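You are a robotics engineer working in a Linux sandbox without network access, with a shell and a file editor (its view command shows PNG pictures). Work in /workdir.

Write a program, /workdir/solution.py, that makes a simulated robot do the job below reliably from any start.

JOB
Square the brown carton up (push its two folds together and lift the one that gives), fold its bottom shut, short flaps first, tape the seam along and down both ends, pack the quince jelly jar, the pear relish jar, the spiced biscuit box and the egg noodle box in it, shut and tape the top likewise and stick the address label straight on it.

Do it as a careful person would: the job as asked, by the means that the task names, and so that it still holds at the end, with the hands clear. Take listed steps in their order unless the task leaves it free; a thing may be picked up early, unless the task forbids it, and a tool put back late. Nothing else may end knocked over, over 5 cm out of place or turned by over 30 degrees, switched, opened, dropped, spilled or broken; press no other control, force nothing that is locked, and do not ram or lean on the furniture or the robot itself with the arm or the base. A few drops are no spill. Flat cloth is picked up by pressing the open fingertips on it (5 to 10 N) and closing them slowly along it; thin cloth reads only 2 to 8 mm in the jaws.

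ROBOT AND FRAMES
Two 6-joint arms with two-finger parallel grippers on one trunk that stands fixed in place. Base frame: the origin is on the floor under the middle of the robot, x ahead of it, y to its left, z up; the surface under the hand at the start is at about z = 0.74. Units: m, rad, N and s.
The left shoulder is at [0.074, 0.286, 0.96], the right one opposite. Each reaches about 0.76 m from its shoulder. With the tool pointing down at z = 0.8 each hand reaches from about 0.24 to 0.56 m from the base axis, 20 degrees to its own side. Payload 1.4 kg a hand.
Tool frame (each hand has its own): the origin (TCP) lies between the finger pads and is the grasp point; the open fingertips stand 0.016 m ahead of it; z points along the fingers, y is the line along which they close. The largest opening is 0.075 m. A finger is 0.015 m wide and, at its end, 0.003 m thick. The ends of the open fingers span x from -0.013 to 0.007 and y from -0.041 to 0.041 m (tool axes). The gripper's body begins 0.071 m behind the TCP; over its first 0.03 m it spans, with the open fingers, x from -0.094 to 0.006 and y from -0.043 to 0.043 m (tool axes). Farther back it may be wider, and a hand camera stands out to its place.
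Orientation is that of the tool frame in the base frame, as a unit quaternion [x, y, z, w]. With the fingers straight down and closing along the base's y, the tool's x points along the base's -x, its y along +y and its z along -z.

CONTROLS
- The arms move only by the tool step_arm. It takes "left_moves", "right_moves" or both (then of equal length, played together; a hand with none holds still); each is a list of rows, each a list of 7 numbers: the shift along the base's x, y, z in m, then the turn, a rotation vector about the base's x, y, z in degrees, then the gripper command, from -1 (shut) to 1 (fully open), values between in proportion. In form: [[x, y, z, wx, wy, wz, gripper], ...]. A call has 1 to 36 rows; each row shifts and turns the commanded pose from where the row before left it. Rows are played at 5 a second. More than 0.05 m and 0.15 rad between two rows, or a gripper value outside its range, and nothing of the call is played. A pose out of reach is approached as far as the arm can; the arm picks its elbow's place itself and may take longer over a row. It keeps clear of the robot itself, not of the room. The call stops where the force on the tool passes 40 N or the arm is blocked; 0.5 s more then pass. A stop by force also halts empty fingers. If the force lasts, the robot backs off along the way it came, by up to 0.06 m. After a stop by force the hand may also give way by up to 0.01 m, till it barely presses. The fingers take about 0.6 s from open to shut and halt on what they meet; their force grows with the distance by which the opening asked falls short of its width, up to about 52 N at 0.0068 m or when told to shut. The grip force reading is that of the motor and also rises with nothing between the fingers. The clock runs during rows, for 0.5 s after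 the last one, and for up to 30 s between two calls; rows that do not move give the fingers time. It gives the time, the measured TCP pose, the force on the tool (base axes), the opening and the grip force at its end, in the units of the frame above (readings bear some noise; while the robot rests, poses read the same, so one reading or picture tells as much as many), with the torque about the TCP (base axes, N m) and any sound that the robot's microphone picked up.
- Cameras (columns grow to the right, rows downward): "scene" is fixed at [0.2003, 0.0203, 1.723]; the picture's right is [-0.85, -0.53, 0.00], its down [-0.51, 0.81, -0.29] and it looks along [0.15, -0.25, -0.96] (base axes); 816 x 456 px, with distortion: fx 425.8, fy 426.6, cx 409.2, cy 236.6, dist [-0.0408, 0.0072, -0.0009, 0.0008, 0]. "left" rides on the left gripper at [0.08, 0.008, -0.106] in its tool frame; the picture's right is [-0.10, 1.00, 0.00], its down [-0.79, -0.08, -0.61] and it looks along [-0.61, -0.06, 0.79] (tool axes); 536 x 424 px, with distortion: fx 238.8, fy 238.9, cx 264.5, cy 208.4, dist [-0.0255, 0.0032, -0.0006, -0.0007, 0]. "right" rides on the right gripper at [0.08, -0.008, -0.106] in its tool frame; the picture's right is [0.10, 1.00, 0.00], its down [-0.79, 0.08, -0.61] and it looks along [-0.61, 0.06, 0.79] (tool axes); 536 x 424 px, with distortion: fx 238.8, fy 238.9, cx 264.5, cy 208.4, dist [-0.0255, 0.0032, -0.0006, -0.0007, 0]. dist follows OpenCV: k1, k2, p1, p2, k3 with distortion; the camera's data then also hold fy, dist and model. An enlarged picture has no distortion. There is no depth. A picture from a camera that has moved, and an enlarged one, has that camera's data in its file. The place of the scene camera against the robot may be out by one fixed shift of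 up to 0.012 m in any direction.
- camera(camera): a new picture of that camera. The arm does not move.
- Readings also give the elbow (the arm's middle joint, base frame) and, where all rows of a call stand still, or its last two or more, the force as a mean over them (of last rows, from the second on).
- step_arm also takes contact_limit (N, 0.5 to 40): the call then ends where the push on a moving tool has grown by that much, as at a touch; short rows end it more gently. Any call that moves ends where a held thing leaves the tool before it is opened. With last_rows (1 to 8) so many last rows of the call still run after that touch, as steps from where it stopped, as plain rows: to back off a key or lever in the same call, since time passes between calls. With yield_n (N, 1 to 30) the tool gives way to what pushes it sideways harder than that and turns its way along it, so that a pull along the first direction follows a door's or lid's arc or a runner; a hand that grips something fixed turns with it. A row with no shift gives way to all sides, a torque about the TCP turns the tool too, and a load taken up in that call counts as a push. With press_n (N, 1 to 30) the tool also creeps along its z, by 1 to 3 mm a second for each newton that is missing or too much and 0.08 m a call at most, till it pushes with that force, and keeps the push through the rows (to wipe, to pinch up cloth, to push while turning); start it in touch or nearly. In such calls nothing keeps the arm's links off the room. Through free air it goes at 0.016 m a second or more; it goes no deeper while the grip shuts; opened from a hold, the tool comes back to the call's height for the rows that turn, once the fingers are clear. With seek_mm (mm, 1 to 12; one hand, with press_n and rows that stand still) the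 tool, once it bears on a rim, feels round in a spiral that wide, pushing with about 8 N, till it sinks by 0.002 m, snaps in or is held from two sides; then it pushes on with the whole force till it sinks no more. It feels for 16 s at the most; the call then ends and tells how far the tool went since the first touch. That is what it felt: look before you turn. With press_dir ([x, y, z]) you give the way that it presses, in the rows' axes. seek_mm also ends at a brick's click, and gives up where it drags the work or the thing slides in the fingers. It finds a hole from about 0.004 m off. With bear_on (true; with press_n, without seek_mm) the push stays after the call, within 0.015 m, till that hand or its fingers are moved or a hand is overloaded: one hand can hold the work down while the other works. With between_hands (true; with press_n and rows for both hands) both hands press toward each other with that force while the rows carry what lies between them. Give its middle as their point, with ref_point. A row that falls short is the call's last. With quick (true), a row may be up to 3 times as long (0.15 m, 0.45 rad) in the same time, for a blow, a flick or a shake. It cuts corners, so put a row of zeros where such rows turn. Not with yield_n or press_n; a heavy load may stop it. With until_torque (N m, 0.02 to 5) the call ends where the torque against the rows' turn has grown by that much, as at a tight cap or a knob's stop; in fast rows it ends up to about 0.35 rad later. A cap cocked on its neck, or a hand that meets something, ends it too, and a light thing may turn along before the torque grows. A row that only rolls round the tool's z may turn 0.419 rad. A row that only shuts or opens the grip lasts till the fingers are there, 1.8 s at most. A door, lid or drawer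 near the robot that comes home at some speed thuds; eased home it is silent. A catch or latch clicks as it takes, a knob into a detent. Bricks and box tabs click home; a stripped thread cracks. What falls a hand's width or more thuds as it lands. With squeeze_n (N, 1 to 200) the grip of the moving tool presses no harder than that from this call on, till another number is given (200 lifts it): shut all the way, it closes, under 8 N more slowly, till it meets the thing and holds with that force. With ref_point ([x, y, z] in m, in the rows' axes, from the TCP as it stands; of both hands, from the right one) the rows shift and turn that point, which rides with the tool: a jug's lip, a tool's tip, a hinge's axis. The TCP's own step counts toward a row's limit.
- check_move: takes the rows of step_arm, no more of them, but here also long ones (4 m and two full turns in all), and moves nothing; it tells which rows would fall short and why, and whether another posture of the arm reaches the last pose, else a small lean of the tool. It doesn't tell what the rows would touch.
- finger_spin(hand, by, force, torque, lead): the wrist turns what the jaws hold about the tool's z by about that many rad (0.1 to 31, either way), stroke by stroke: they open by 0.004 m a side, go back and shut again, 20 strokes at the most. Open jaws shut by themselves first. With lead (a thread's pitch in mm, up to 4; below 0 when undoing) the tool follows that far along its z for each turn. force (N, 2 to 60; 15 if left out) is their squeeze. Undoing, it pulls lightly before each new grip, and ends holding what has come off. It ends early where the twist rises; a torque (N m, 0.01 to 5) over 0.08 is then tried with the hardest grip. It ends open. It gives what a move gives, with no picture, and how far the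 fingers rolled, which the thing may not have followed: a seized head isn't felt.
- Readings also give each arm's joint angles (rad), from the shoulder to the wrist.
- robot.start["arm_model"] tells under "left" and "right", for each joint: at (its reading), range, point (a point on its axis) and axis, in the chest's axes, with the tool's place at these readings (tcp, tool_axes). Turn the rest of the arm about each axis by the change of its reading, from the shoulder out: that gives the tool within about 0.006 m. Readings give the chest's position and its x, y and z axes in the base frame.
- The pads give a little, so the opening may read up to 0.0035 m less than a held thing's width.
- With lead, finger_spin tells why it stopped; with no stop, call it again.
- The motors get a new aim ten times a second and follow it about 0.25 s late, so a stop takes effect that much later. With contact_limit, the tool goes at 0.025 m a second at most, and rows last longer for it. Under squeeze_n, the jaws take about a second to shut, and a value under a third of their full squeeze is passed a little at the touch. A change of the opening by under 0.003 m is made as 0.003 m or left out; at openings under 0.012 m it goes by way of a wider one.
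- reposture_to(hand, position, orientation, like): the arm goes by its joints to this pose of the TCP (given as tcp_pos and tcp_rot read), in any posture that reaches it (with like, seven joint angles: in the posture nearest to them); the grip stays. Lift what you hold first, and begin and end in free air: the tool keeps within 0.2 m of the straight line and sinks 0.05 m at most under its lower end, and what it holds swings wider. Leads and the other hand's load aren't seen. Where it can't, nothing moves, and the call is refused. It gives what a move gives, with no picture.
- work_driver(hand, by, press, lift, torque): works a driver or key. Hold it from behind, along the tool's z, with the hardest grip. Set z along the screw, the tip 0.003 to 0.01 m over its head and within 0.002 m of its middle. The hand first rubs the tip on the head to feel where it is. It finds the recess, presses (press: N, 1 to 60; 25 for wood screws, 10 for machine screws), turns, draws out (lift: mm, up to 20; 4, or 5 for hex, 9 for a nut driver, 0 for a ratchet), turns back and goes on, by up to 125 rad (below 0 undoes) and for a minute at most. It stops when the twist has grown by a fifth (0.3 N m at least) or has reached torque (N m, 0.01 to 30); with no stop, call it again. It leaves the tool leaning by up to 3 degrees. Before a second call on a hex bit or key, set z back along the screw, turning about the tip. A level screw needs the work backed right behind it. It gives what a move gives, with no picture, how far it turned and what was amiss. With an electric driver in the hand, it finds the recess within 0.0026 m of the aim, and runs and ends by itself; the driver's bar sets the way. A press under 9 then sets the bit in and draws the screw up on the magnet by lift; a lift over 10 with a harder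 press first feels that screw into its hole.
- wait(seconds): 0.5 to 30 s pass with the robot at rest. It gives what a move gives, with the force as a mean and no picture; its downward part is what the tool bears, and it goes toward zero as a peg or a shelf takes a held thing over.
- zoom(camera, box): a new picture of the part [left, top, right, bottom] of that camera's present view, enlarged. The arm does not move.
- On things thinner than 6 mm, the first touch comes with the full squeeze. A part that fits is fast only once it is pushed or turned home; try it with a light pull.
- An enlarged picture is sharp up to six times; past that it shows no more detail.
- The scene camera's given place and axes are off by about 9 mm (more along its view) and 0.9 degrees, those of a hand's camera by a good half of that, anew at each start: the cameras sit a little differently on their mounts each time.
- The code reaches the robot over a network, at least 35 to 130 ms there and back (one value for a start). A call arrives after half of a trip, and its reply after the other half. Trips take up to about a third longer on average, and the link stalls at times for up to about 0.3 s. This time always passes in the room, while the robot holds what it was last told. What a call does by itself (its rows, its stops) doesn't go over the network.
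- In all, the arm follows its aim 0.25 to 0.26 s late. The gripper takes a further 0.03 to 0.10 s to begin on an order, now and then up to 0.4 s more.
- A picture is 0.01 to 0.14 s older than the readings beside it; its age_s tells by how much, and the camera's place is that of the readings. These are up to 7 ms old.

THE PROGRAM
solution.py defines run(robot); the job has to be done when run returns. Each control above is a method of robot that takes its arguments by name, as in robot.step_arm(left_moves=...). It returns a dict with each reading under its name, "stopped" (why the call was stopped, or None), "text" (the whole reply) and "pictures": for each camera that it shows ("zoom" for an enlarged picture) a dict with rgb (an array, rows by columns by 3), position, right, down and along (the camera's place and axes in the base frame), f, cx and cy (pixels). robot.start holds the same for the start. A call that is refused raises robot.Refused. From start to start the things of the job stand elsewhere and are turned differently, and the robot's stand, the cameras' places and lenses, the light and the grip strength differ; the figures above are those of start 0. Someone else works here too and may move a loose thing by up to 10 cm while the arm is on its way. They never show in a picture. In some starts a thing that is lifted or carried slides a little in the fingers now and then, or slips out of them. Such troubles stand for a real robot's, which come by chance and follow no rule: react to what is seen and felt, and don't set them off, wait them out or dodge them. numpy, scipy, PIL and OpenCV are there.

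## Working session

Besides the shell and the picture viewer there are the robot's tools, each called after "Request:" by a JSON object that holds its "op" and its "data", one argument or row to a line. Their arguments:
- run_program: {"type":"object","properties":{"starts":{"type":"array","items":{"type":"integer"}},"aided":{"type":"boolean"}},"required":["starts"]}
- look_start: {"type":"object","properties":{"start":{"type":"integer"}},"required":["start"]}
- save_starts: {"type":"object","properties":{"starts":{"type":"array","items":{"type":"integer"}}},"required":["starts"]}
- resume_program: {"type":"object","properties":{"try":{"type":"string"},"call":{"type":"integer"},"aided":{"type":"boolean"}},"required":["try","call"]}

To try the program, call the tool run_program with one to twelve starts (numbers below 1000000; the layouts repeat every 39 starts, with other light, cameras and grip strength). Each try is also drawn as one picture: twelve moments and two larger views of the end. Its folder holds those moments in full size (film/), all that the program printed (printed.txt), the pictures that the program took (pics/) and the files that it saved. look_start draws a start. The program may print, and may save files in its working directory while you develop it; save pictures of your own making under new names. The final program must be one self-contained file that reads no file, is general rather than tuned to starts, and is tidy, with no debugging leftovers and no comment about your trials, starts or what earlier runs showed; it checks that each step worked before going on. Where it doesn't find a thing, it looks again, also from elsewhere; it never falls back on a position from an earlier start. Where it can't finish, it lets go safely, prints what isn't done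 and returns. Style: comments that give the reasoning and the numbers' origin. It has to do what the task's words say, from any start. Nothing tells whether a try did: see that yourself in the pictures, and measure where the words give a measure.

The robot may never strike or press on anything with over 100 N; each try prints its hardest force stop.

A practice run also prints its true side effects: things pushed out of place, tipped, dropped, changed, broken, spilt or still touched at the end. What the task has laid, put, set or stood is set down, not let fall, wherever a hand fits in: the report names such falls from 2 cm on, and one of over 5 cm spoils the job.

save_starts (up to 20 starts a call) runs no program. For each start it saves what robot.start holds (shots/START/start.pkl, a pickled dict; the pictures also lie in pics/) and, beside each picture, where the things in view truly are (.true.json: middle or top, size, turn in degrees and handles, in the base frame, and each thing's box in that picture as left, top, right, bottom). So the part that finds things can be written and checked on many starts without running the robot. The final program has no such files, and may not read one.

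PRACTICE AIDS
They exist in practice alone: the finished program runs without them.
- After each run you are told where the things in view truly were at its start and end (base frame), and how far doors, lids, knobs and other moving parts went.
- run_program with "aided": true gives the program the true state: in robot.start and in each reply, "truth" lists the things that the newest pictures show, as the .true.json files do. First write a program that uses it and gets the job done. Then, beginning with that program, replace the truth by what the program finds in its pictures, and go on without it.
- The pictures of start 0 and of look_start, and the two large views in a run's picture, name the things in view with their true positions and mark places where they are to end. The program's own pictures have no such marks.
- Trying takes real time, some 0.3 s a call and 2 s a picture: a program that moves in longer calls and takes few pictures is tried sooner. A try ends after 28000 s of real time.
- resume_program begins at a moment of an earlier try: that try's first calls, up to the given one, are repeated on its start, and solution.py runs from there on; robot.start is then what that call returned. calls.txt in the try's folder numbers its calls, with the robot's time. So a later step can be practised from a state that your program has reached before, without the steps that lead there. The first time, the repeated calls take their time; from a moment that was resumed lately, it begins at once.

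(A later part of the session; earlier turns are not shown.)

```bash
cd /workdir && ls && wc -l src/*.py exp/s1.py && cat mk.sh && cat exp/s1.py
```

```text
__pycache__
exp
mk.sh
pics
runs
shots
solution.py
src
start0
tools
view
   171 src/a_math.py
   254 src/b_rig.py
   187 src/c_calib.py
   171 src/d_space.py
   164 src/dev0.py
    58 src/dev1.py
   213 src/e_sight.py
   179 src/f_things.py
   218 src/g_shop.py
   139 src/h_square.py
   257 src/i_flaps.py
   158 src/z_dev.py
     5 exp/s1.py
  2174 total
#!/bin/bash
# mk.sh exp/file.py : library + dev harness + experiment -> solution.py
cd /workdir; cat src/[a-y]_*.py src/z_dev.py "$@" > solution.py; python3 -m py_compile solution.py && echo built


STAGES = [('survey', lambda s: s.survey()), ('slide', slide_to_board), ('open', open_carton), ('stand', stand_up), ('square', square_up),
  ('pre', lambda s: (start_fold(s, 'right', s.grip), start_fold(s, 'left'))), ('shorts', press_shorts), ('longs', press_longs)]
def run(robot): run_stages(robot, STAGES)
```

```bash
cd /workdir && cat src/a_math.py src/b_rig.py
```

```text
import copy
import functools
import math

import cv2
import numpy as np
from scipy.optimize import least_squares
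from scipy.spatial.transform import Rotation

X, Y, Z = np.eye(3)
TABLE = 0.74
BOARD = TABLE + 0.008  # top of the two wooden boards


class Trouble(Exception):
    """A step cannot be done; the text says which."""


# ---------------------------------------------------------------- geometry

def vec(*values):
    return np.array(values, float)


def norm(v):
    return float(np.linalg.norm(v))


def unit(v):
    return np.asarray(v, float) / np.linalg.norm(v)


def cross(a, b):
    return np.array([a[1] * b[2] - a[2] * b[1], a[2] * b[0] - a[0] * b[2], a[0] * b[1] - a[1] * b[0]])


def turn(rotvec):
    return cv2.Rodrigues(np.asarray(rotvec, float))[0]


def rot(axis, degrees):
    return turn(unit(axis) * math.radians(degrees))


def rotvec(R):
    return Rotation.from_matrix(R).as_rotvec()


def cos(degrees):
    return math.cos(math.radians(degrees))


def sin(degrees):
    return math.sin(math.radians(degrees))


def heading(v):
    return math.degrees(math.atan2(v[1], v[0]))


def wrap(degrees, period=360):
    return (degrees + period / 2) % period - period / 2


def axes(z, x=None, y=None):
    """Right-handed axes with this z, and x or y as near as can be to the given one."""
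    z = unit(z)
    if x is None:
        x = cross(y, z)
    x = unit(x - z * np.dot(x, z))
    return np.column_stack([x, cross(z, x), z])


class Pose:
    """A frame: origin p and axes R. pose @ pose chains frames, pose @ points places points."""

    def __init__(self, p=(0, 0, 0), R=np.eye(3)):
        self.p, self.R = np.array(p, float), np.array(R, float)

    def __matmul__(self, other):
        if isinstance(other, Pose):
            return Pose(self.p + self.R @ other.p, self.R @ other.R)
        return self.p + np.asarray(other, float) @ self.R.T

    def __add__(self, shift):
        return Pose(self.p + shift, self.R)

    def __sub__(self, shift):
        return Pose(self.p - shift, self.R)

    def inv(self):
        return Pose(-self.p @ self.R, self.R.T)

    def toward(self, other, share):
        return Pose(self.p + share * (other.p - self.p), turn(share * rotvec(other.R @ self.R.T)) @ self.R)

    def turned(self, R, about):
        return Pose(about + R @ (self.p - about), R @ self.R)


# ---------------------------------------------------------------- arm model
# Lengths and joint ranges are those of robot.start["arm_model"], whose third joint is fixed
# and left out here. side is +1 for the right arm and -1 for the left, its mirror image.

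RANGE = np.array([[-2.583, 3.019], [-1.536, 2.059], [0.035, 3.054],
                  [-1.536, 1.536], [0.035, 3.107], [-2.059, 2.059]])
UPPER_ARM, FOREARM, WRIST = vec(0, 0, 0.264), vec(-0.06, 0, 0.245), vec(0, 0, 0.074)
HAND = vec(0.044, 0, 0.1664)  # from the fifth joint to the TCP, tool axes
TIP = vec(-0.003, 0, 0.016)  # middle of the fingers' ends, tool axes


def chain(side, q):
    """A point on each joint's axis, the axes, and the tool's pose."""
    R = turn(side * q[0] * Z)
    at = vec(0.06, -0.3 * side, 0.96)
    points, spins = [at], [side * Z]
    at = at + 0.02 * R[:, 0]
    for angle, link in zip(q[1:4], (UPPER_ARM, FOREARM, WRIST)):
        points.append(at)
        spins.append(R[:, 1])
        R = R @ turn(angle * Y)
        at = at + R @ link
    spins.append(side * R[:, 0])
    R = R @ turn(side * (q[4] - math.pi / 2) * X)
    spins.append(side * R[:, 2])
    R = R @ turn(side * q[5] * Z)
    return np.array(points + [at, at]), np.array(spins), Pose(at + R @ HAND, R)


def forward(side, q):
    return chain(side, q)[2]


def inverse(side, pose):
    """The joint angles of a tool pose (elbow up), or None beyond the arm's length."""
    w = pose.p - pose.R @ HAND - vec(0.06, -0.3 * side, 0.96)
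    azimuth = math.atan2(w[1], w[0])
    R = turn(-azimuth * Z) @ pose.R
    pitch = math.atan2(R[0, 2], R[2, 2])
    out = math.hypot(w[0], w[1]) - 0.02 - WRIST[2] * math.sin(pitch)
    up = w[2] - WRIST[2] * math.cos(pitch)
    a, b = UPPER_ARM[2], math.hypot(FOREARM[0], FOREARM[2])
    bend = (out * out + up * up - a * a - b * b) / (2 * a * b)
    if abs(bend) > 1:
        return None
    bend = math.acos(bend)
    q2 = math.atan2(out, up) - math.atan2(b * math.sin(bend), a + b * math.cos(bend))
    q3 = bend + math.atan2(-FOREARM[0], FOREARM[2])
    level = vec(math.cos(pitch), 0, -math.sin(pitch))
    return vec(side * azimuth, q2, q3, wrap(pitch - q2 - q3, 2 * math.pi),
               math.acos(min(1, max(-1, side * R[1, 2]))),
               side * math.atan2(cross(level, R[:, 0]) @ R[:, 2], level @ R[:, 0]))


def joint_torques(side, q, loads):
    """Torques at the joints of forces given as (point in tool axes, force in base axes)."""
    points, spins, tool = chain(side, q)
    torques = np.zeros(6)
    for at, force in loads:
        torques += (spins * np.cross(tool @ at - points, force)).sum(1)
    return torques


def own_weight(side, q):
    """Torques of the arm's weight, from rough link masses (kg) at the links' middles."""
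    points, spins, tool = chain(side, q)
    middles = [*(points[1:4] + points[2:5]) / 2, points[4], tool @ vec(-0.035, 0, -0.09)]
    torques = np.zeros(6)
    for last, (mass, at) in enumerate(zip((1.4, 1.0, 0.46, 0.35, 0.65), middles), 2):
        torques[:last] += (spins * np.cross(at - points, -9.81 * mass * Z)).sum(1)[:last]
    return torques


# ---------------------------------------------------------------- driving the arms
# Each joint is a spring between its aim and its reading, with dry friction. These figures
# follow from how far the readings trail the aims under known loads. Leading the aim by
# torque / stiffness makes a hand rest where it is wanted and push with a chosen force.

STIFFNESS = vec(80, 80, 80, 10, 10, 10)  # N m / rad
FRICTION = vec(0.35, 0.75, 0.55, 0.06, 0.065, 0.047)  # N m
FLEX = np.radians([0.05, 0.05, 0.08, 0.45, 0.45, 0.45])  # rad / N m, beyond what the motors read
PLAY = math.radians(0.26)  # slack of the first joint; weight takes up that of the others
WIDEST = 0.075


class Arm:
    """One arm. Poses and joint angles are true ones unless their name says read or aim."""

    def __init__(self, name):
        self.name, self.side = name, 1 if name == "right" else -1
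        self.offset = np.zeros(6)  # true minus read joint angles, found by calibrate()
        self.mount = None  # the hand camera in tool axes
        self.carried = []  # weight of what is held, as loads for joint_torques
        self.held = np.zeros((0, 4))  # its shape, as balls in tool axes
        self.lead, self.trim, self.slack = np.zeros(6), np.zeros(6), 0.0
        self.aim = self.goal = self.grip = None

    def take_reading(self, reply):
        self.read = np.delete(np.array(reply[self.name + "_joint angles"], float), 2)
        self.read_pose = Pose(reply[self.name + "_tcp_pos"],
                              Rotation.from_quat(reply[self.name + "_tcp_rot"]).as_matrix())
        self.width = reply[self.name + "_gripper_width"]

    def sag(self, q):
        weight = own_weight(self.side, q) + joint_torques(self.side, q, self.carried)
        return FLEX * weight + vec(self.slack, 0, 0, 0, 0, 0)

    @property
    def q(self):
        return self.read + self.offset + self.sag(self.read) - FLEX * self.strain()

    @property
    def pose(self):
        return forward(self.side, self.q)

    @property
    def tip(self):
        return self.pose @ TIP

    @property
    def target(self):
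        return forward(self.side, self.goal)

    def forget_aim(self):
        """After a stop the robot aims at where it stands."""
        self.aim = self.read_pose
        self.lead, self.trim, self.push = np.zeros(6), np.zeros(6), np.zeros(6)
        self.goal, self.force = self.q, None

    def room(self, q):
        """How far (rad) the nearest joint is from its end."""
        if q is None:
            return -9.0
        return min((q - self.offset - RANGE[:, 0]).min(), (RANGE[:, 1] - q + self.offset).min())

    def solve(self, pose):
        q = inverse(self.side, pose)
        if self.room(q) < -0.03:
            raise Trouble(f"the {self.name} hand cannot reach {np.round(pose.p, 2)}")
        return q

    def line(self, *poses, step=0.025, rows=1):
        """Joint angles, one set a row, along straight lines through the poses."""
        path, start = [], self.target
        for end in poses:
            count = math.ceil(max(rows, norm(end.p - start.p) / step, norm(rotvec(end.R @ start.R.T)) / (4 * step)))
            path += [self.solve(start.toward(end, k / count)) for k in range(1, count + 1)]
            start = end
        return path

    def aim_for(self, q, push):
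        """The aim that brings the joints to q while they exert the torques push."""
        moved = q - self.goal
        self.lead = np.clip(self.lead + 8 * moved, -FRICTION / STIFFNESS, FRICTION / STIFFNESS)
        self.slack = float(np.clip(self.slack - moved[0], -PLAY, PLAY))
        self.trim *= np.exp(-np.abs(moved) / 0.15)  # what held in one posture fades in the next
        self.goal, self.push = q, push
        torques = push - joint_torques(self.side, q, self.carried)
        aim = q - self.offset - self.sag(q) + torques / STIFFNESS + FLEX * push + self.lead + self.trim
        aim = np.clip(aim, RANGE[:, 0] + 0.004, RANGE[:, 1] - 0.004)
        aim[2] = max(aim[2], 0.27)  # short of the stretched elbow, where two postures meet
        return forward(self.side, aim)

    def correct(self):
        """A joint that fell short gets more of a lead; one that overshot is led back."""
        error = self.goal - self.q
        error[np.abs(error) < 0.0006] = 0
        self.trim = np.clip(self.trim + error * (error * self.lead > 0), -0.04, 0.04)
        self.lead = np.where(error == 0, self.lead, np.sign(error) * FRICTION / STIFFNESS)

    def strain(self):
        """Torques that the joints exert on what the hand touches, from how far they trail."""
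        aimed = inverse(self.side, self.aim)
        trail = np.zeros(6) if aimed is None else aimed - self.read - self.lead - self.trim
        return trail * STIFFNESS + joint_torques(self.side, self.read, self.carried)

    def felt(self, at=TIP):
        """The force that the hand exerts at a point given in tool axes."""
        points, spins, tool = chain(self.side, self.q)
        levers = np.cross(spins, tool @ at - points)
        return np.linalg.lstsq(levers / FRICTION[:, None], self.strain() / FRICTION, rcond=None)[0]


class Rig:
    """The robot: plays paths of true joint angles and takes pictures with true camera poses."""

    def __init__(self, robot):
        self.robot = robot
        self.left, self.right = self.arms = Arm("left"), Arm("right")
        for arm in self.arms:
            arm.take_reading(robot.start)
            arm.forget_aim()
            arm.grip = WIDEST
            arm.mount = arm.read_pose.inv() @ View(robot.start["pictures"][arm.name]).pose
        self.lenses = {name: View(robot.start["pictures"][name]) for name in ("scene", "left", "right")}
        self.scene_error = Pose()

    def play(self, paths, forces=None, grips=None, **options):
        """Play {arm: path} together; False if the robot stopped on the way.

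        forces maps an arm to the (point in tool axes, force) that it exerts at the path's end,
        or to a list of these, one a row. grips maps an arm to its opening (m) at the end."""
        count = max(map(len, paths.values()))
        tracks = {}
        for arm, path in paths.items():
            force, push0, grip0 = (forces or {}).get(arm), arm.push, arm.grip
            arm.grip = (grips or {}).get(arm, grip0)
            tracks[arm] = [(arm.aim, grip0)]
            for k in range(count):
                q, share = path[min(k, len(path) - 1)], (k + 1) / count
                if isinstance(force, list):
                    push = joint_torques(arm.side, q, [force[min(k, len(force) - 1)]])
                else:
                    push = (1 - share) * push0 + share * joint_torques(arm.side, q, [force] if force else [])
                tracks[arm].append((arm.aim_for(q, push), grip0 + share * (arm.grip - grip0)))
            arm.aim, arm.force = tracks[arm][-1][0], force[-1] if isinstance(force, list) else force
        rows = {arm: [] for arm in paths}
        for k in range(count):
            steps = {arm: (t[k + 1][0].p - t[k][0].p, rotvec(t[k + 1][0].R @ t[k][0].R.T))
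                     for arm, t in tracks.items()}
            # A row may be 0.05 m and 0.15 rad long at the most.
            parts = max(1 + int(max(norm(shift) / 0.048, norm(spin) / 0.145)) for shift, spin in steps.values())
            for arm, (shift, spin) in steps.items():
                grip = min(1.0, max(-1.0, 2 * tracks[arm][k + 1][1] / WIDEST - 1))
                rows[arm] += [[*(shift / parts).tolist(), *np.degrees(spin / parts).tolist(), float(grip)]] * parts
        for first in range(0, len(next(iter(rows.values()))), 36):
            moves = {arm.name + "_moves": r[first:first + 36] for arm, r in rows.items()}
            reply = self.reply = self.robot.step_arm(**moves, **options)
            for arm in self.arms:
                arm.take_reading(reply)
            if reply["stopped"] or "out of reach" in reply["text"]:
                for arm in self.arms if reply["stopped"] else paths:
                    arm.forget_aim()
                return False
        return True

    def move(self, arm, *poses, force=None, grip=None, step=0.025, rows=1, **options):
        """Straight lines of one hand; force is exerted at the fingertips."""
        return self.play({arm: arm.line(*poses, step=step, rows=rows)},
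                         None if force is None else {arm: (TIP, force)},
                         None if grip is None else {arm: grip}, **options)

    def settle(self, *arms, within=0.0012):
        """Work off what friction or a springy load has left between the goal and the hand."""
        for _ in range(3):
            off = [arm for arm in arms if norm(arm.pose.p - arm.target.p) > within]
            if not off:
                return
            for arm in off:
                arm.correct()
            self.play({arm: [arm.goal] * 2 for arm in off}, {arm: arm.force for arm in off})

    def aimed(self, view, arm):
        """The view with its camera's true pose and with the arms that may hide things in it."""
        view.pose = arm.pose @ arm.mount if arm else self.scene_error @ view.pose
        view.postures = [(each, each.q - each.offset, each.width) for each in self.arms]
        return view

    def preview(self, arm=None):
        """A camera as it stands now, to tell what a picture would take in."""
        return self.aimed(copy.copy(self.lenses[arm.name if arm else "scene"]), arm)

    def look(self, arm=None, box=None):
        """A picture by a hand's camera or, with no arm, the scene's; enlarged if box is given."""
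        name = arm.name if arm else "scene"
        if box is None:
            reply = self.robot.camera(camera=name)
        else:
            reply, name = self.robot.zoom(camera=name, box=[int(round(b)) for b in box]), "zoom"
        return self.aimed(View(reply["pictures"][name], arm), arm)


def joint_line(side, start, end, step=0.035):
    """Joint angles, one set a row, on the straight way in joint space; eased at both ends."""
    probes = [forward(side, start + (end - start) * k / 8) for k in range(9)]
    length = sum(max(norm(a.p - b.p), norm(rotvec(a.R @ b.R.T)) / 3.6) for a, b in zip(probes, probes[1:]))
    count = math.ceil(length / step) + 2
    speeds = np.minimum(1, np.minimum(np.arange(count) + 1, count - np.arange(count)) / 2.5)
    return [start + (end - start) * share for share in np.cumsum(speeds) / speeds.sum()]


# ---------------------------------------------------------------- pictures

class View:
    """A picture with its camera's pose (x right, y down, z along) and lens."""

    def __init__(self, picture, arm=None):
        self.rgb, self.arm = np.ascontiguousarray(picture["rgb"]), arm
        U, _, W = np.linalg.svd(np.column_stack([picture["right"], picture["down"], picture["along"]]))
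        self.pose = Pose(picture["position"], U @ W)
        self.f = picture["f"]
        self.K = np.array([[self.f, 0, picture["cx"]], [0, picture.get("fy", self.f), picture["cy"]], [0, 0, 1]])
        self.dist = np.array(picture.get("dist", np.zeros(5)), float)
        self.size = self.rgb.shape[1::-1]
        self.postures = []
        if arm:
            self.q = arm.q - arm.offset

    def blockers(self):
        """Balls round the arms, grown to close the gaps between them."""
        balls = np.vstack([part for arm, q, width in self.postures for part in arm_balls(arm, q + arm.offset, width)])
        balls[:, 3] += 0.006
        return balls[np.linalg.norm(balls[:, :3] - self.pose.p, axis=1) > balls[:, 3] + 0.012]

    def project(self, points):
        """Pixels of base-frame points; far outside the picture for points that it cannot show."""
        c = (np.asarray(points, float) - self.pose.p) @ self.pose.R
        x, y = c[..., 0] / np.maximum(c[..., 2], 1e-3), c[..., 1] / np.maximum(c[..., 2], 1e-3)
        k1, k2, p1, p2, k3 = self.dist
        r2 = np.minimum(x * x + y * y, 3.0)  # the lens model holds within the field of view only
        radial = 1 + r2 * (k1 + r2 * (k2 + r2 * k3))
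        xc, yc = np.clip(x, -2, 2), np.clip(y, -2, 2)
        u = x * radial + 2 * p1 * xc * yc + p2 * (r2 + 2 * xc * xc)
        v = y * radial + 2 * p2 * xc * yc + p1 * (r2 + 2 * yc * yc)
        return np.stack([self.K[0, 0] * u + self.K[0, 2], self.K[1, 1] * v + self.K[1, 2]], -1)

    def sight(self, pixels):
        """Lines of sight through pixels in the camera's axes, with z = 1."""
        flat = cv2.undistortPoints(np.asarray(pixels, float).reshape(-1, 1, 2), self.K, self.dist).reshape(-1, 2)
        return np.column_stack([flat, np.ones(len(flat))])

    def on_level(self, pixels, z):
        rays = self.sight(pixels) @ self.pose.R.T
        return self.pose.p + rays * ((z - self.pose.p[2]) / rays[:, 2])[:, None]
```

```bash
cd /workdir && cat src/d_space.py src/f_things.py
```

```text
# ---------------------------------------------------------------- keeping clear
# The arms are covered with balls (rows of x, y, z, radius) and the room with boxes.

class Box:
    """A block, as an obstacle and as a part of what the cameras look for; paint is its colour."""

    def __init__(self, pose, size, paint=None):
        self.pose, self.half, self.paint = pose, np.asarray(size, float) / 2, paint

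    def beyond(self, points):
        return np.abs(points) - self.half

    def gaps(self, balls):
        beyond = self.beyond((balls[:, :3] - self.pose.p) @ self.pose.R)
        return np.linalg.norm(np.maximum(beyond, 0), axis=1) + np.minimum(beyond.max(1), 0) - balls[:, 3]

    def corners(self):
        return self.pose @ (self.half * [[x, y, z] for x in (-1, 1) for y in (-1, 1) for z in (-1, 1)])

    def edges(self, eye, spacing):
        """Points on the edges, as shares of the half sizes, and the edges' directions."""
        points, along = [], []
        for k in range(3):
            count = int(2 * self.half[k] / spacing)
            for a, b in ((1, 1), (1, -1), (-1, 1), (-1, -1)):
                points += [np.roll([(2 * i + 1) / count - 1, a, b], k) for i in range(count)]
                along += [self.pose.R[:, k]] * count
        return np.array(points), np.array(along)

    def spans(self, eye, rays):
        """Where rays enter and leave each pair of faces, and the normals where they enter."""
        sign = np.copysign(1, rays)
        normals = -sign[:, :, None] * np.eye(3)
        return (-sign * self.half - eye) / (rays + 1e-12), (sign * self.half - eye) / (rays + 1e-12), normals

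    def cast(self, eye, rays):
        """How far unit rays go till they meet it (9 m if they do not), and its normal there."""
        enter, leave, normals = self.spans(self.pose.inv() @ eye, rays @ self.pose.R)
        depth = enter.max(1)
        return (np.where((depth < leave.min(1)) & (depth > 0), depth, 9),
                normals[np.arange(len(rays)), enter.argmax(1)] @ self.pose.R.T)


class Can(Box):
    """A cylinder about its z axis."""

    def __init__(self, pose, radius, height, paint=None):
        super().__init__(pose, (2 * radius, 2 * radius, height), paint)

    def beyond(self, points):
        return np.column_stack([np.hypot(points[:, 0], points[:, 1]), np.abs(points[:, 2])]) - self.half[1:]

    def edges(self, eye, spacing):
        eye = self.pose.inv() @ eye
        graze = math.acos(min(1, self.half[0] / math.hypot(eye[0], eye[1])))
        count = int(2 * self.half[2] / spacing)
        rims = [(a, z, 0) for z in (-1, 1) for a in np.arange(0, 2 * math.pi, spacing / self.half[0])]
        sides = [(math.atan2(eye[1], eye[0]) + a, (2 * i + 1) / count - 1, 1)
                 for a in (-graze, graze) for i in range(count)]
        angle, z, upright = np.array(rims + sides).T
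        along = np.column_stack([-np.sin(angle) * (1 - upright), np.cos(angle) * (1 - upright), upright])
        return np.column_stack([np.cos(angle), np.sin(angle), z]), along @ self.pose.R.T

    def spans(self, eye, rays):
        enter, leave, normals = super().spans(eye, rays)
        flat = (rays[:, :2] ** 2).sum(1) + 1e-12
        middle = -rays[:, :2] @ eye[:2] / flat
        square = middle ** 2 - (eye[:2] @ eye[:2] - self.half[0] ** 2) / flat
        half = np.copysign(np.sqrt(np.abs(square)), square)
        enter[:, :2], leave[:, :2] = (middle - half)[:, None], (middle + half)[:, None]
        normals[:, 0] = (eye + enter[:, :1] * rays) * (1, 1, 0) / self.half[0]
        return enter, leave, normals


TABLE_TOP = Box(Pose((0.7, 0, TABLE - 0.05)), (1.05, 3, 0.1))
CHEST = Box(Pose((0, 0, 0.85)), (0.33, 0.8, 0.14))  # with the margin that check_move shows round it


def string_of(start, end, radius, count):
    return np.column_stack([np.linspace(start, end, count), np.full(count, radius)])


def placed(pose, balls):
    return np.column_stack([pose @ balls[:, :3], balls[:, 3]])


# A finger is a flat triangle, straight along x = 0.006: its z, how far it spans toward -x, and
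# half its thickness. The inner face is at y = 0.
FINGER = np.vstack([string_of((0.006 - half, half, z), (half - span, half, z), half, 2 + int(span / 0.018))
                    for z, span, half in ((0.0145, 0.008, 0.0015), (0.007, 0.014, 0.002), (0, 0.02, 0.0025),
                                          (-0.01, 0.029, 0.004), (-0.02, 0.038, 0.005), (-0.03, 0.049, 0.007),
                                          (-0.042, 0.062, 0.009), (-0.063, 0.096, 0.0125))])
PALM = np.vstack([string_of((-0.082, y, -0.085), (-0.008, y, -0.085), 0.016, 5) for y in (-0.03, 0, 0.03)]
                 + [string_of((-0.044, 0, -0.11), (-0.044, 0, -0.14), 0.032, 2), [[-0.083, 0, -0.103, 0.017]],
                    string_of((0, 0, -0.125), (0.06, 0, -0.125), 0.011, 4), [[0.085, 0, -0.12, 0.021]]])


def hand_balls(width):
    finger = FINGER + (0, width / 2, 0, 0)
    return np.vstack([finger, finger * (1, -1, 1, 1), PALM])


def arm_balls(arm, q, width=None):
    """Balls round the hand, what it holds, the wrist and the forearm; and round the upper arm."""
    points, spins, tool = chain(arm.side, q)
    hand = placed(tool, np.vstack([hand_balls(arm.grip if width is None else width), arm.held]))
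    wrist = string_of(points[4] - 0.03 * spins[4], points[4] + 0.03 * spins[4], 0.036, 3)
    return (np.vstack([hand, wrist, string_of(points[3], points[2], 0.05, 6)]),
            string_of(points[1], points[2], 0.05, 6))


def ball_gap(these, those):
    return (np.linalg.norm(these[:, None, :3] - those[:, :3], axis=2) - these[:, 3:] - those[:, 3]).min()


def clearance(arm, q, boxes, others=None, width=None, touched=()):
    """The least gap between the arm and the boxes, its own upper arm and the balls others.

    The fingertips may meet the boxes touched; from there on the gap has to open like a cone."""
    balls, upper = arm_balls(arm, q, width)
    gaps = [box.gaps(balls).min() for box in boxes] + [ball_gap(balls[:-6], upper) + 0.02]
    if others is not None:
        near = others[np.linalg.norm(others[:, :3] - balls[0, :3], axis=1) < 0.6]
        gaps += [ball_gap(balls, near) - 0.01] if len(near) else []
    behind = np.ones(len(balls))
    behind[:2 * len(FINGER)] = np.tile(TIP[2] - FINGER[:, 2], 2)
    gaps += [(box.gaps(balls) * np.maximum(1, 0.07 / behind))[behind > 0.02].min() for box in touched]
    return min(gaps)


def find_way(arm, start, end, boxes, others, margin=0.03):
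    """Joint-space corners of a free way from start to end (RRT-Connect, then shortened).

    It keeps the margin off everything, less only as it nears an end that is itself closer."""
    reach = vec(0.45, 0.4, 0.35, 0.22, 0.18, 0.1 + 0.15 * bool(len(arm.held)))  # m of travel per rad
    ends = [(q, clearance(arm, q, boxes, others) - 0.003) for q in (start, end)]

    def free(q):
        wanted = min([margin] + [gap + 5 * margin * norm((q - at) * reach) for at, gap in ends])
        return clearance(arm, q, boxes, others) >= wanted

    def open_between(a, b):
        count = 1 + int(norm((b - a) * reach) / 0.015)
        return all(free(a + (b - a) * k / count) for k in sorted(range(1, count + 1), key=lambda k: -(k & -k)))

    if open_between(start, end):
        return [start, end]
    chance = np.random.default_rng(0)
    trees = [[[start]], [[end]]]
    for attempt in range(500):
        mine, theirs = trees[attempt % 2], trees[1 - attempt % 2]
        aim = start + (end - start) * chance.random() + chance.normal(size=6) * chance.uniform(0.03, 0.2) / reach
        aim = np.clip(aim, RANGE[:, 0] + arm.offset + (0, 0, 0.4, 0, 0, 0), RANGE[:, 1] + arm.offset)
        branch = min(mine, key=lambda b: norm((b[-1] - aim) * reach))
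        new = branch[-1] + (aim - branch[-1]) * min(1, 0.12 / norm((aim - branch[-1]) * reach))
        if not open_between(branch[-1], new):
            continue
        mine.append(branch + [new])
        meeting = min(theirs, key=lambda b: norm((b[-1] - new) * reach))
        if open_between(new, meeting[-1]):
            way = (mine[-1] + meeting[::-1])[::-1 if attempt % 2 else 1]
            short = [0]
            while short[-1] < len(way) - 1:
                short.append(next((k for k in range(len(way) - 1, short[-1] + 1, -1)
                                   if open_between(way[short[-1]], way[k])), short[-1] + 1))
            return [way[k] for k in short]
    if margin > 0.005:
        return find_way(arm, start, end, boxes, others, margin / 2.5)
    raise Trouble(f"the {arm.name} arm finds no free way")


# ---------------------------------------------------------------- the things on the table
# Sizes are measured in calibrated pictures. Each thing's frame lies under its middle.

def level(x, y, yaw, z=0.0):
    return Pose((x, y, z), rot(Z, yaw))


def moved(pose, shapes):
    copies = [copy.copy(shape) for shape in shapes]
    for shape in copies:
        shape.pose = pose @ shape.pose
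    return copies


def block(size, paint, x=0.0, y=0.0, z=0.0):
    return Box(Pose((x, y, z + size[2] / 2)), size, paint)


def can(radius, height, paint, x=0.0, y=0.0, z=0.0):
    return Can(Pose((x, y, z + height / 2)), radius, height, paint)


class Thing:
    """A rigid thing standing on a level. It looks the same after a turn by period.

    patch tells how to seek it in a colour map: paints, height, size and the patch's middle."""

    def __init__(self, name, parts, patch, floor=BOARD, period=180):
        self.name, self.parts, self.patch, self.floor, self.period = name, parts, patch, floor, period
        self.pose = None

    @property
    def shapes(self):
        return [] if self.pose is None else moved(self.pose, self.parts)

    @property
    def place(self):
        return vec(*self.pose.p[:2], heading(self.pose.R[:, 0]))

    def model(self, values):
        return moved(level(*values, self.floor), self.parts)

    def fit(self, views, guess, others=(), spread=(0.012, 0.012, 8)):
        return Fit(self.model, guess, spread, views, others, spacing=max(0.005, max(self.patch[2]) / 30))

    def seek(self, views, others=(), near=None, reach=9):
        """The best fit among the places where its colours are, or None."""
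        paints, height, size, *offset = self.patch
        yaws = np.arange(0, 180, 10) if self.period else [0]
        shares = colour_map(views, paints, self.floor + height)
        cells = np.column_stack([MAP.reshape(-1, 2), np.tile((self.floor + height / 2, 0), (shares.size, 1))])
        for shape in others:
            shares[shape.gaps(cells).reshape(shares.shape) < -0.001] = 0
        fits = []
        for x, y, yaw in patches(shares, size, yaws, near, reach):
            for turned in range(0, max(self.period, 1), 180):
                at = level(x, y, yaw + turned) @ -vec(*(offset or (0, 0)), 0)
                fits.append(self.fit(views, (*at[:2], yaw + turned), others))
        fits = [fit for fit in fits if all(shape.gaps(vec(*fit.values[:2], self.floor + height / 2, 0)[None]) > -0.002
                                           for shape in others)]
        return max(fits, key=lambda fit: fit.quality, default=None)

    def put(self, fit):
        self.pose = level(*fit.values, self.floor)


def jar():
    return Thing("a jar", [can(0.0245, 0.052, "jar"), can(0.0232, 0.0095, "lid", z=0.0585)],
                 (("jar", "red"), 0.047, (0.045, 0.045)), period=0)


def packet(name, size, paint):
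    return Thing(name, [block(size, paint)], ((paint,), size[2] - 0.011, size[:2]))


def slab(name, size):
    return Thing(name, [block(size, "tan")], (("not table",), size[2], size[:2]), floor=TABLE)


# The tape gun lies on its side; x runs along its handle toward the roller.
ROLLER = vec(0.1425, -0.052, 0.029)
HUB = (0.03, 0.01)
GUN = [block((0.12, 0.024, 0.028), "blue", -0.094, -0.0175, 0.015), can(0.0535, 0.047, "orange", *HUB, 0.005),
       can(0.036, 0.002, "blue", *HUB, 0.052), can(0.01, 0.051, "black", *ROLLER[:2], 0.003)]

# The label lies on its feeder and overhangs it toward -x.
LABEL = vec(0.114, 0.076, 0.0002)
FEEDER = [block((0.1065, 0.118, 0.073), "black", 0.031), block(LABEL, "white", z=0.0745)]

# The instruction card is a tent of two sheets, with its origin under the middle of its front edge.
CARD = [Box(Pose((0.0965 + 0.048 * side, 0, 0.1325), rot(Y, -20 * side)), (0.003, 0.44, 0.282)) for side in (-1, 1)]

# The carton: half its length and half its width between the creases, and its walls' height.
LONG, WIDE, DEEP = 0.095, 0.0675, 0.101
SHEET, FLAP = 0.0035, 0.0685
SIDES = "left", "right", "near", "far"


class Carton:
    """Its pose lies in the middle of the rim that is worked on, with x along the long walls to
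    the right and z out of that end. skew (degrees) shifts the far wall to the right. folds are
    that end's flap angles, from 0 (open) to 90 (shut); floored says that the other end is shut."""

    def __init__(self, pose, skew=0.0, floored=False):
        self.pose, self.skew, self.floored = pose, skew, floored
        self.folds = dict.fromkeys(SIDES, 0.0)

    def but(self, **changes):
        """A copy with other flap angles (by side), pose, skew or floored."""
        other = copy.copy(self)
        other.folds = {side: changes.pop(side, angle) for side, angle in self.folds.items()}
        other.__dict__.update(changes)
        return other

    @property
    def across(self):
        """The direction of the short walls in its own axes."""
        return vec(sin(self.skew), cos(self.skew), 0)

    def flap(self, side, angle=None):
        """A flap's frame: on its crease, with y out of its outer face and z along it."""
        angle = self.folds[side] if angle is None else angle
        sign = 1 if side in ("right", "far") else -1
        if side in ("left", "right"):
            # The short flaps are creased lower by the sheet's thickness, to lie under the long ones.
            middle, out = sign * LONG * X - 0.004 * Z, sign * cross(self.across, Z)
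        else:
            middle, out = sign * WIDE * self.across, sign * Y
        along, out_now = Z * cos(angle) - out * sin(angle), out * cos(angle) + Z * sin(angle)
        return self.pose @ Pose(middle + out * SHEET / 2, np.column_stack([cross(out_now, along), out_now, along]))

    def leaf(self, side, angle=None):
        width = 2 * (WIDE if side in ("left", "right") else LONG) - 0.005
        return Box(self.flap(side, angle) @ Pose(FLAP / 2 * Z), (width, SHEET, FLAP), "tan")

    @property
    def walls(self):
        """The walls with what is at the other end: open flaps or the floor."""
        shapes = []
        for side in SIDES:
            crease = self.flap(side, 0)
            width, height = (2 * WIDE, DEEP - 0.008) if side in ("left", "right") else (2 * LONG, DEEP)
            shapes.append(Box(crease @ Pose(-height / 2 * Z), (width, SHEET, height), "tan"))
            if not self.floored:
                shapes.append(Box(crease @ Pose(-(height + FLAP / 2) * Z), (width - 0.005, SHEET, FLAP), "tan"))
        if self.floored:
            shapes.append(Box(self.pose @ Pose((0.002 - DEEP) * Z), (2 * LONG + SHEET, 2 * WIDE + SHEET, 0.008), "tan"))
        return shapes

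    def without(self, *sides):
        return self.walls + [self.leaf(side) for side in SIDES if side not in sides]

    @property
    def shapes(self):
        return self.without()

    @property
    def lying(self):
        return self.pose.R[2, 2] < 0.5

    @property
    def lowest(self):
        return min(shape.corners()[:, 2].min() for shape in self.walls)

    def resting(self, skew=None):
        """A copy set on the table; if it lies, another skew leaves the lower wall in its place."""
        other = self.but(skew=self.skew if skew is None else skew)
        if self.lying:
            other.pose = other.pose + (self.flap("near").p - other.flap("near").p)
        other.pose = other.pose + (TABLE - other.lowest) * Z
        return other

    def varied(self, x, y, yaw, skew, *folds):
        """A copy shifted, turned about the upright, skewed and folded by so much more."""
        pose = self.pose.turned(rot(Z, yaw), self.pose @ (-DEEP / 2 * Z)) + (x, y, 0)
        other = self.but(pose=pose, **{side: self.folds[side] + more for side, more in zip(SIDES, folds)})
        return other.resting(self.skew + skew)
```

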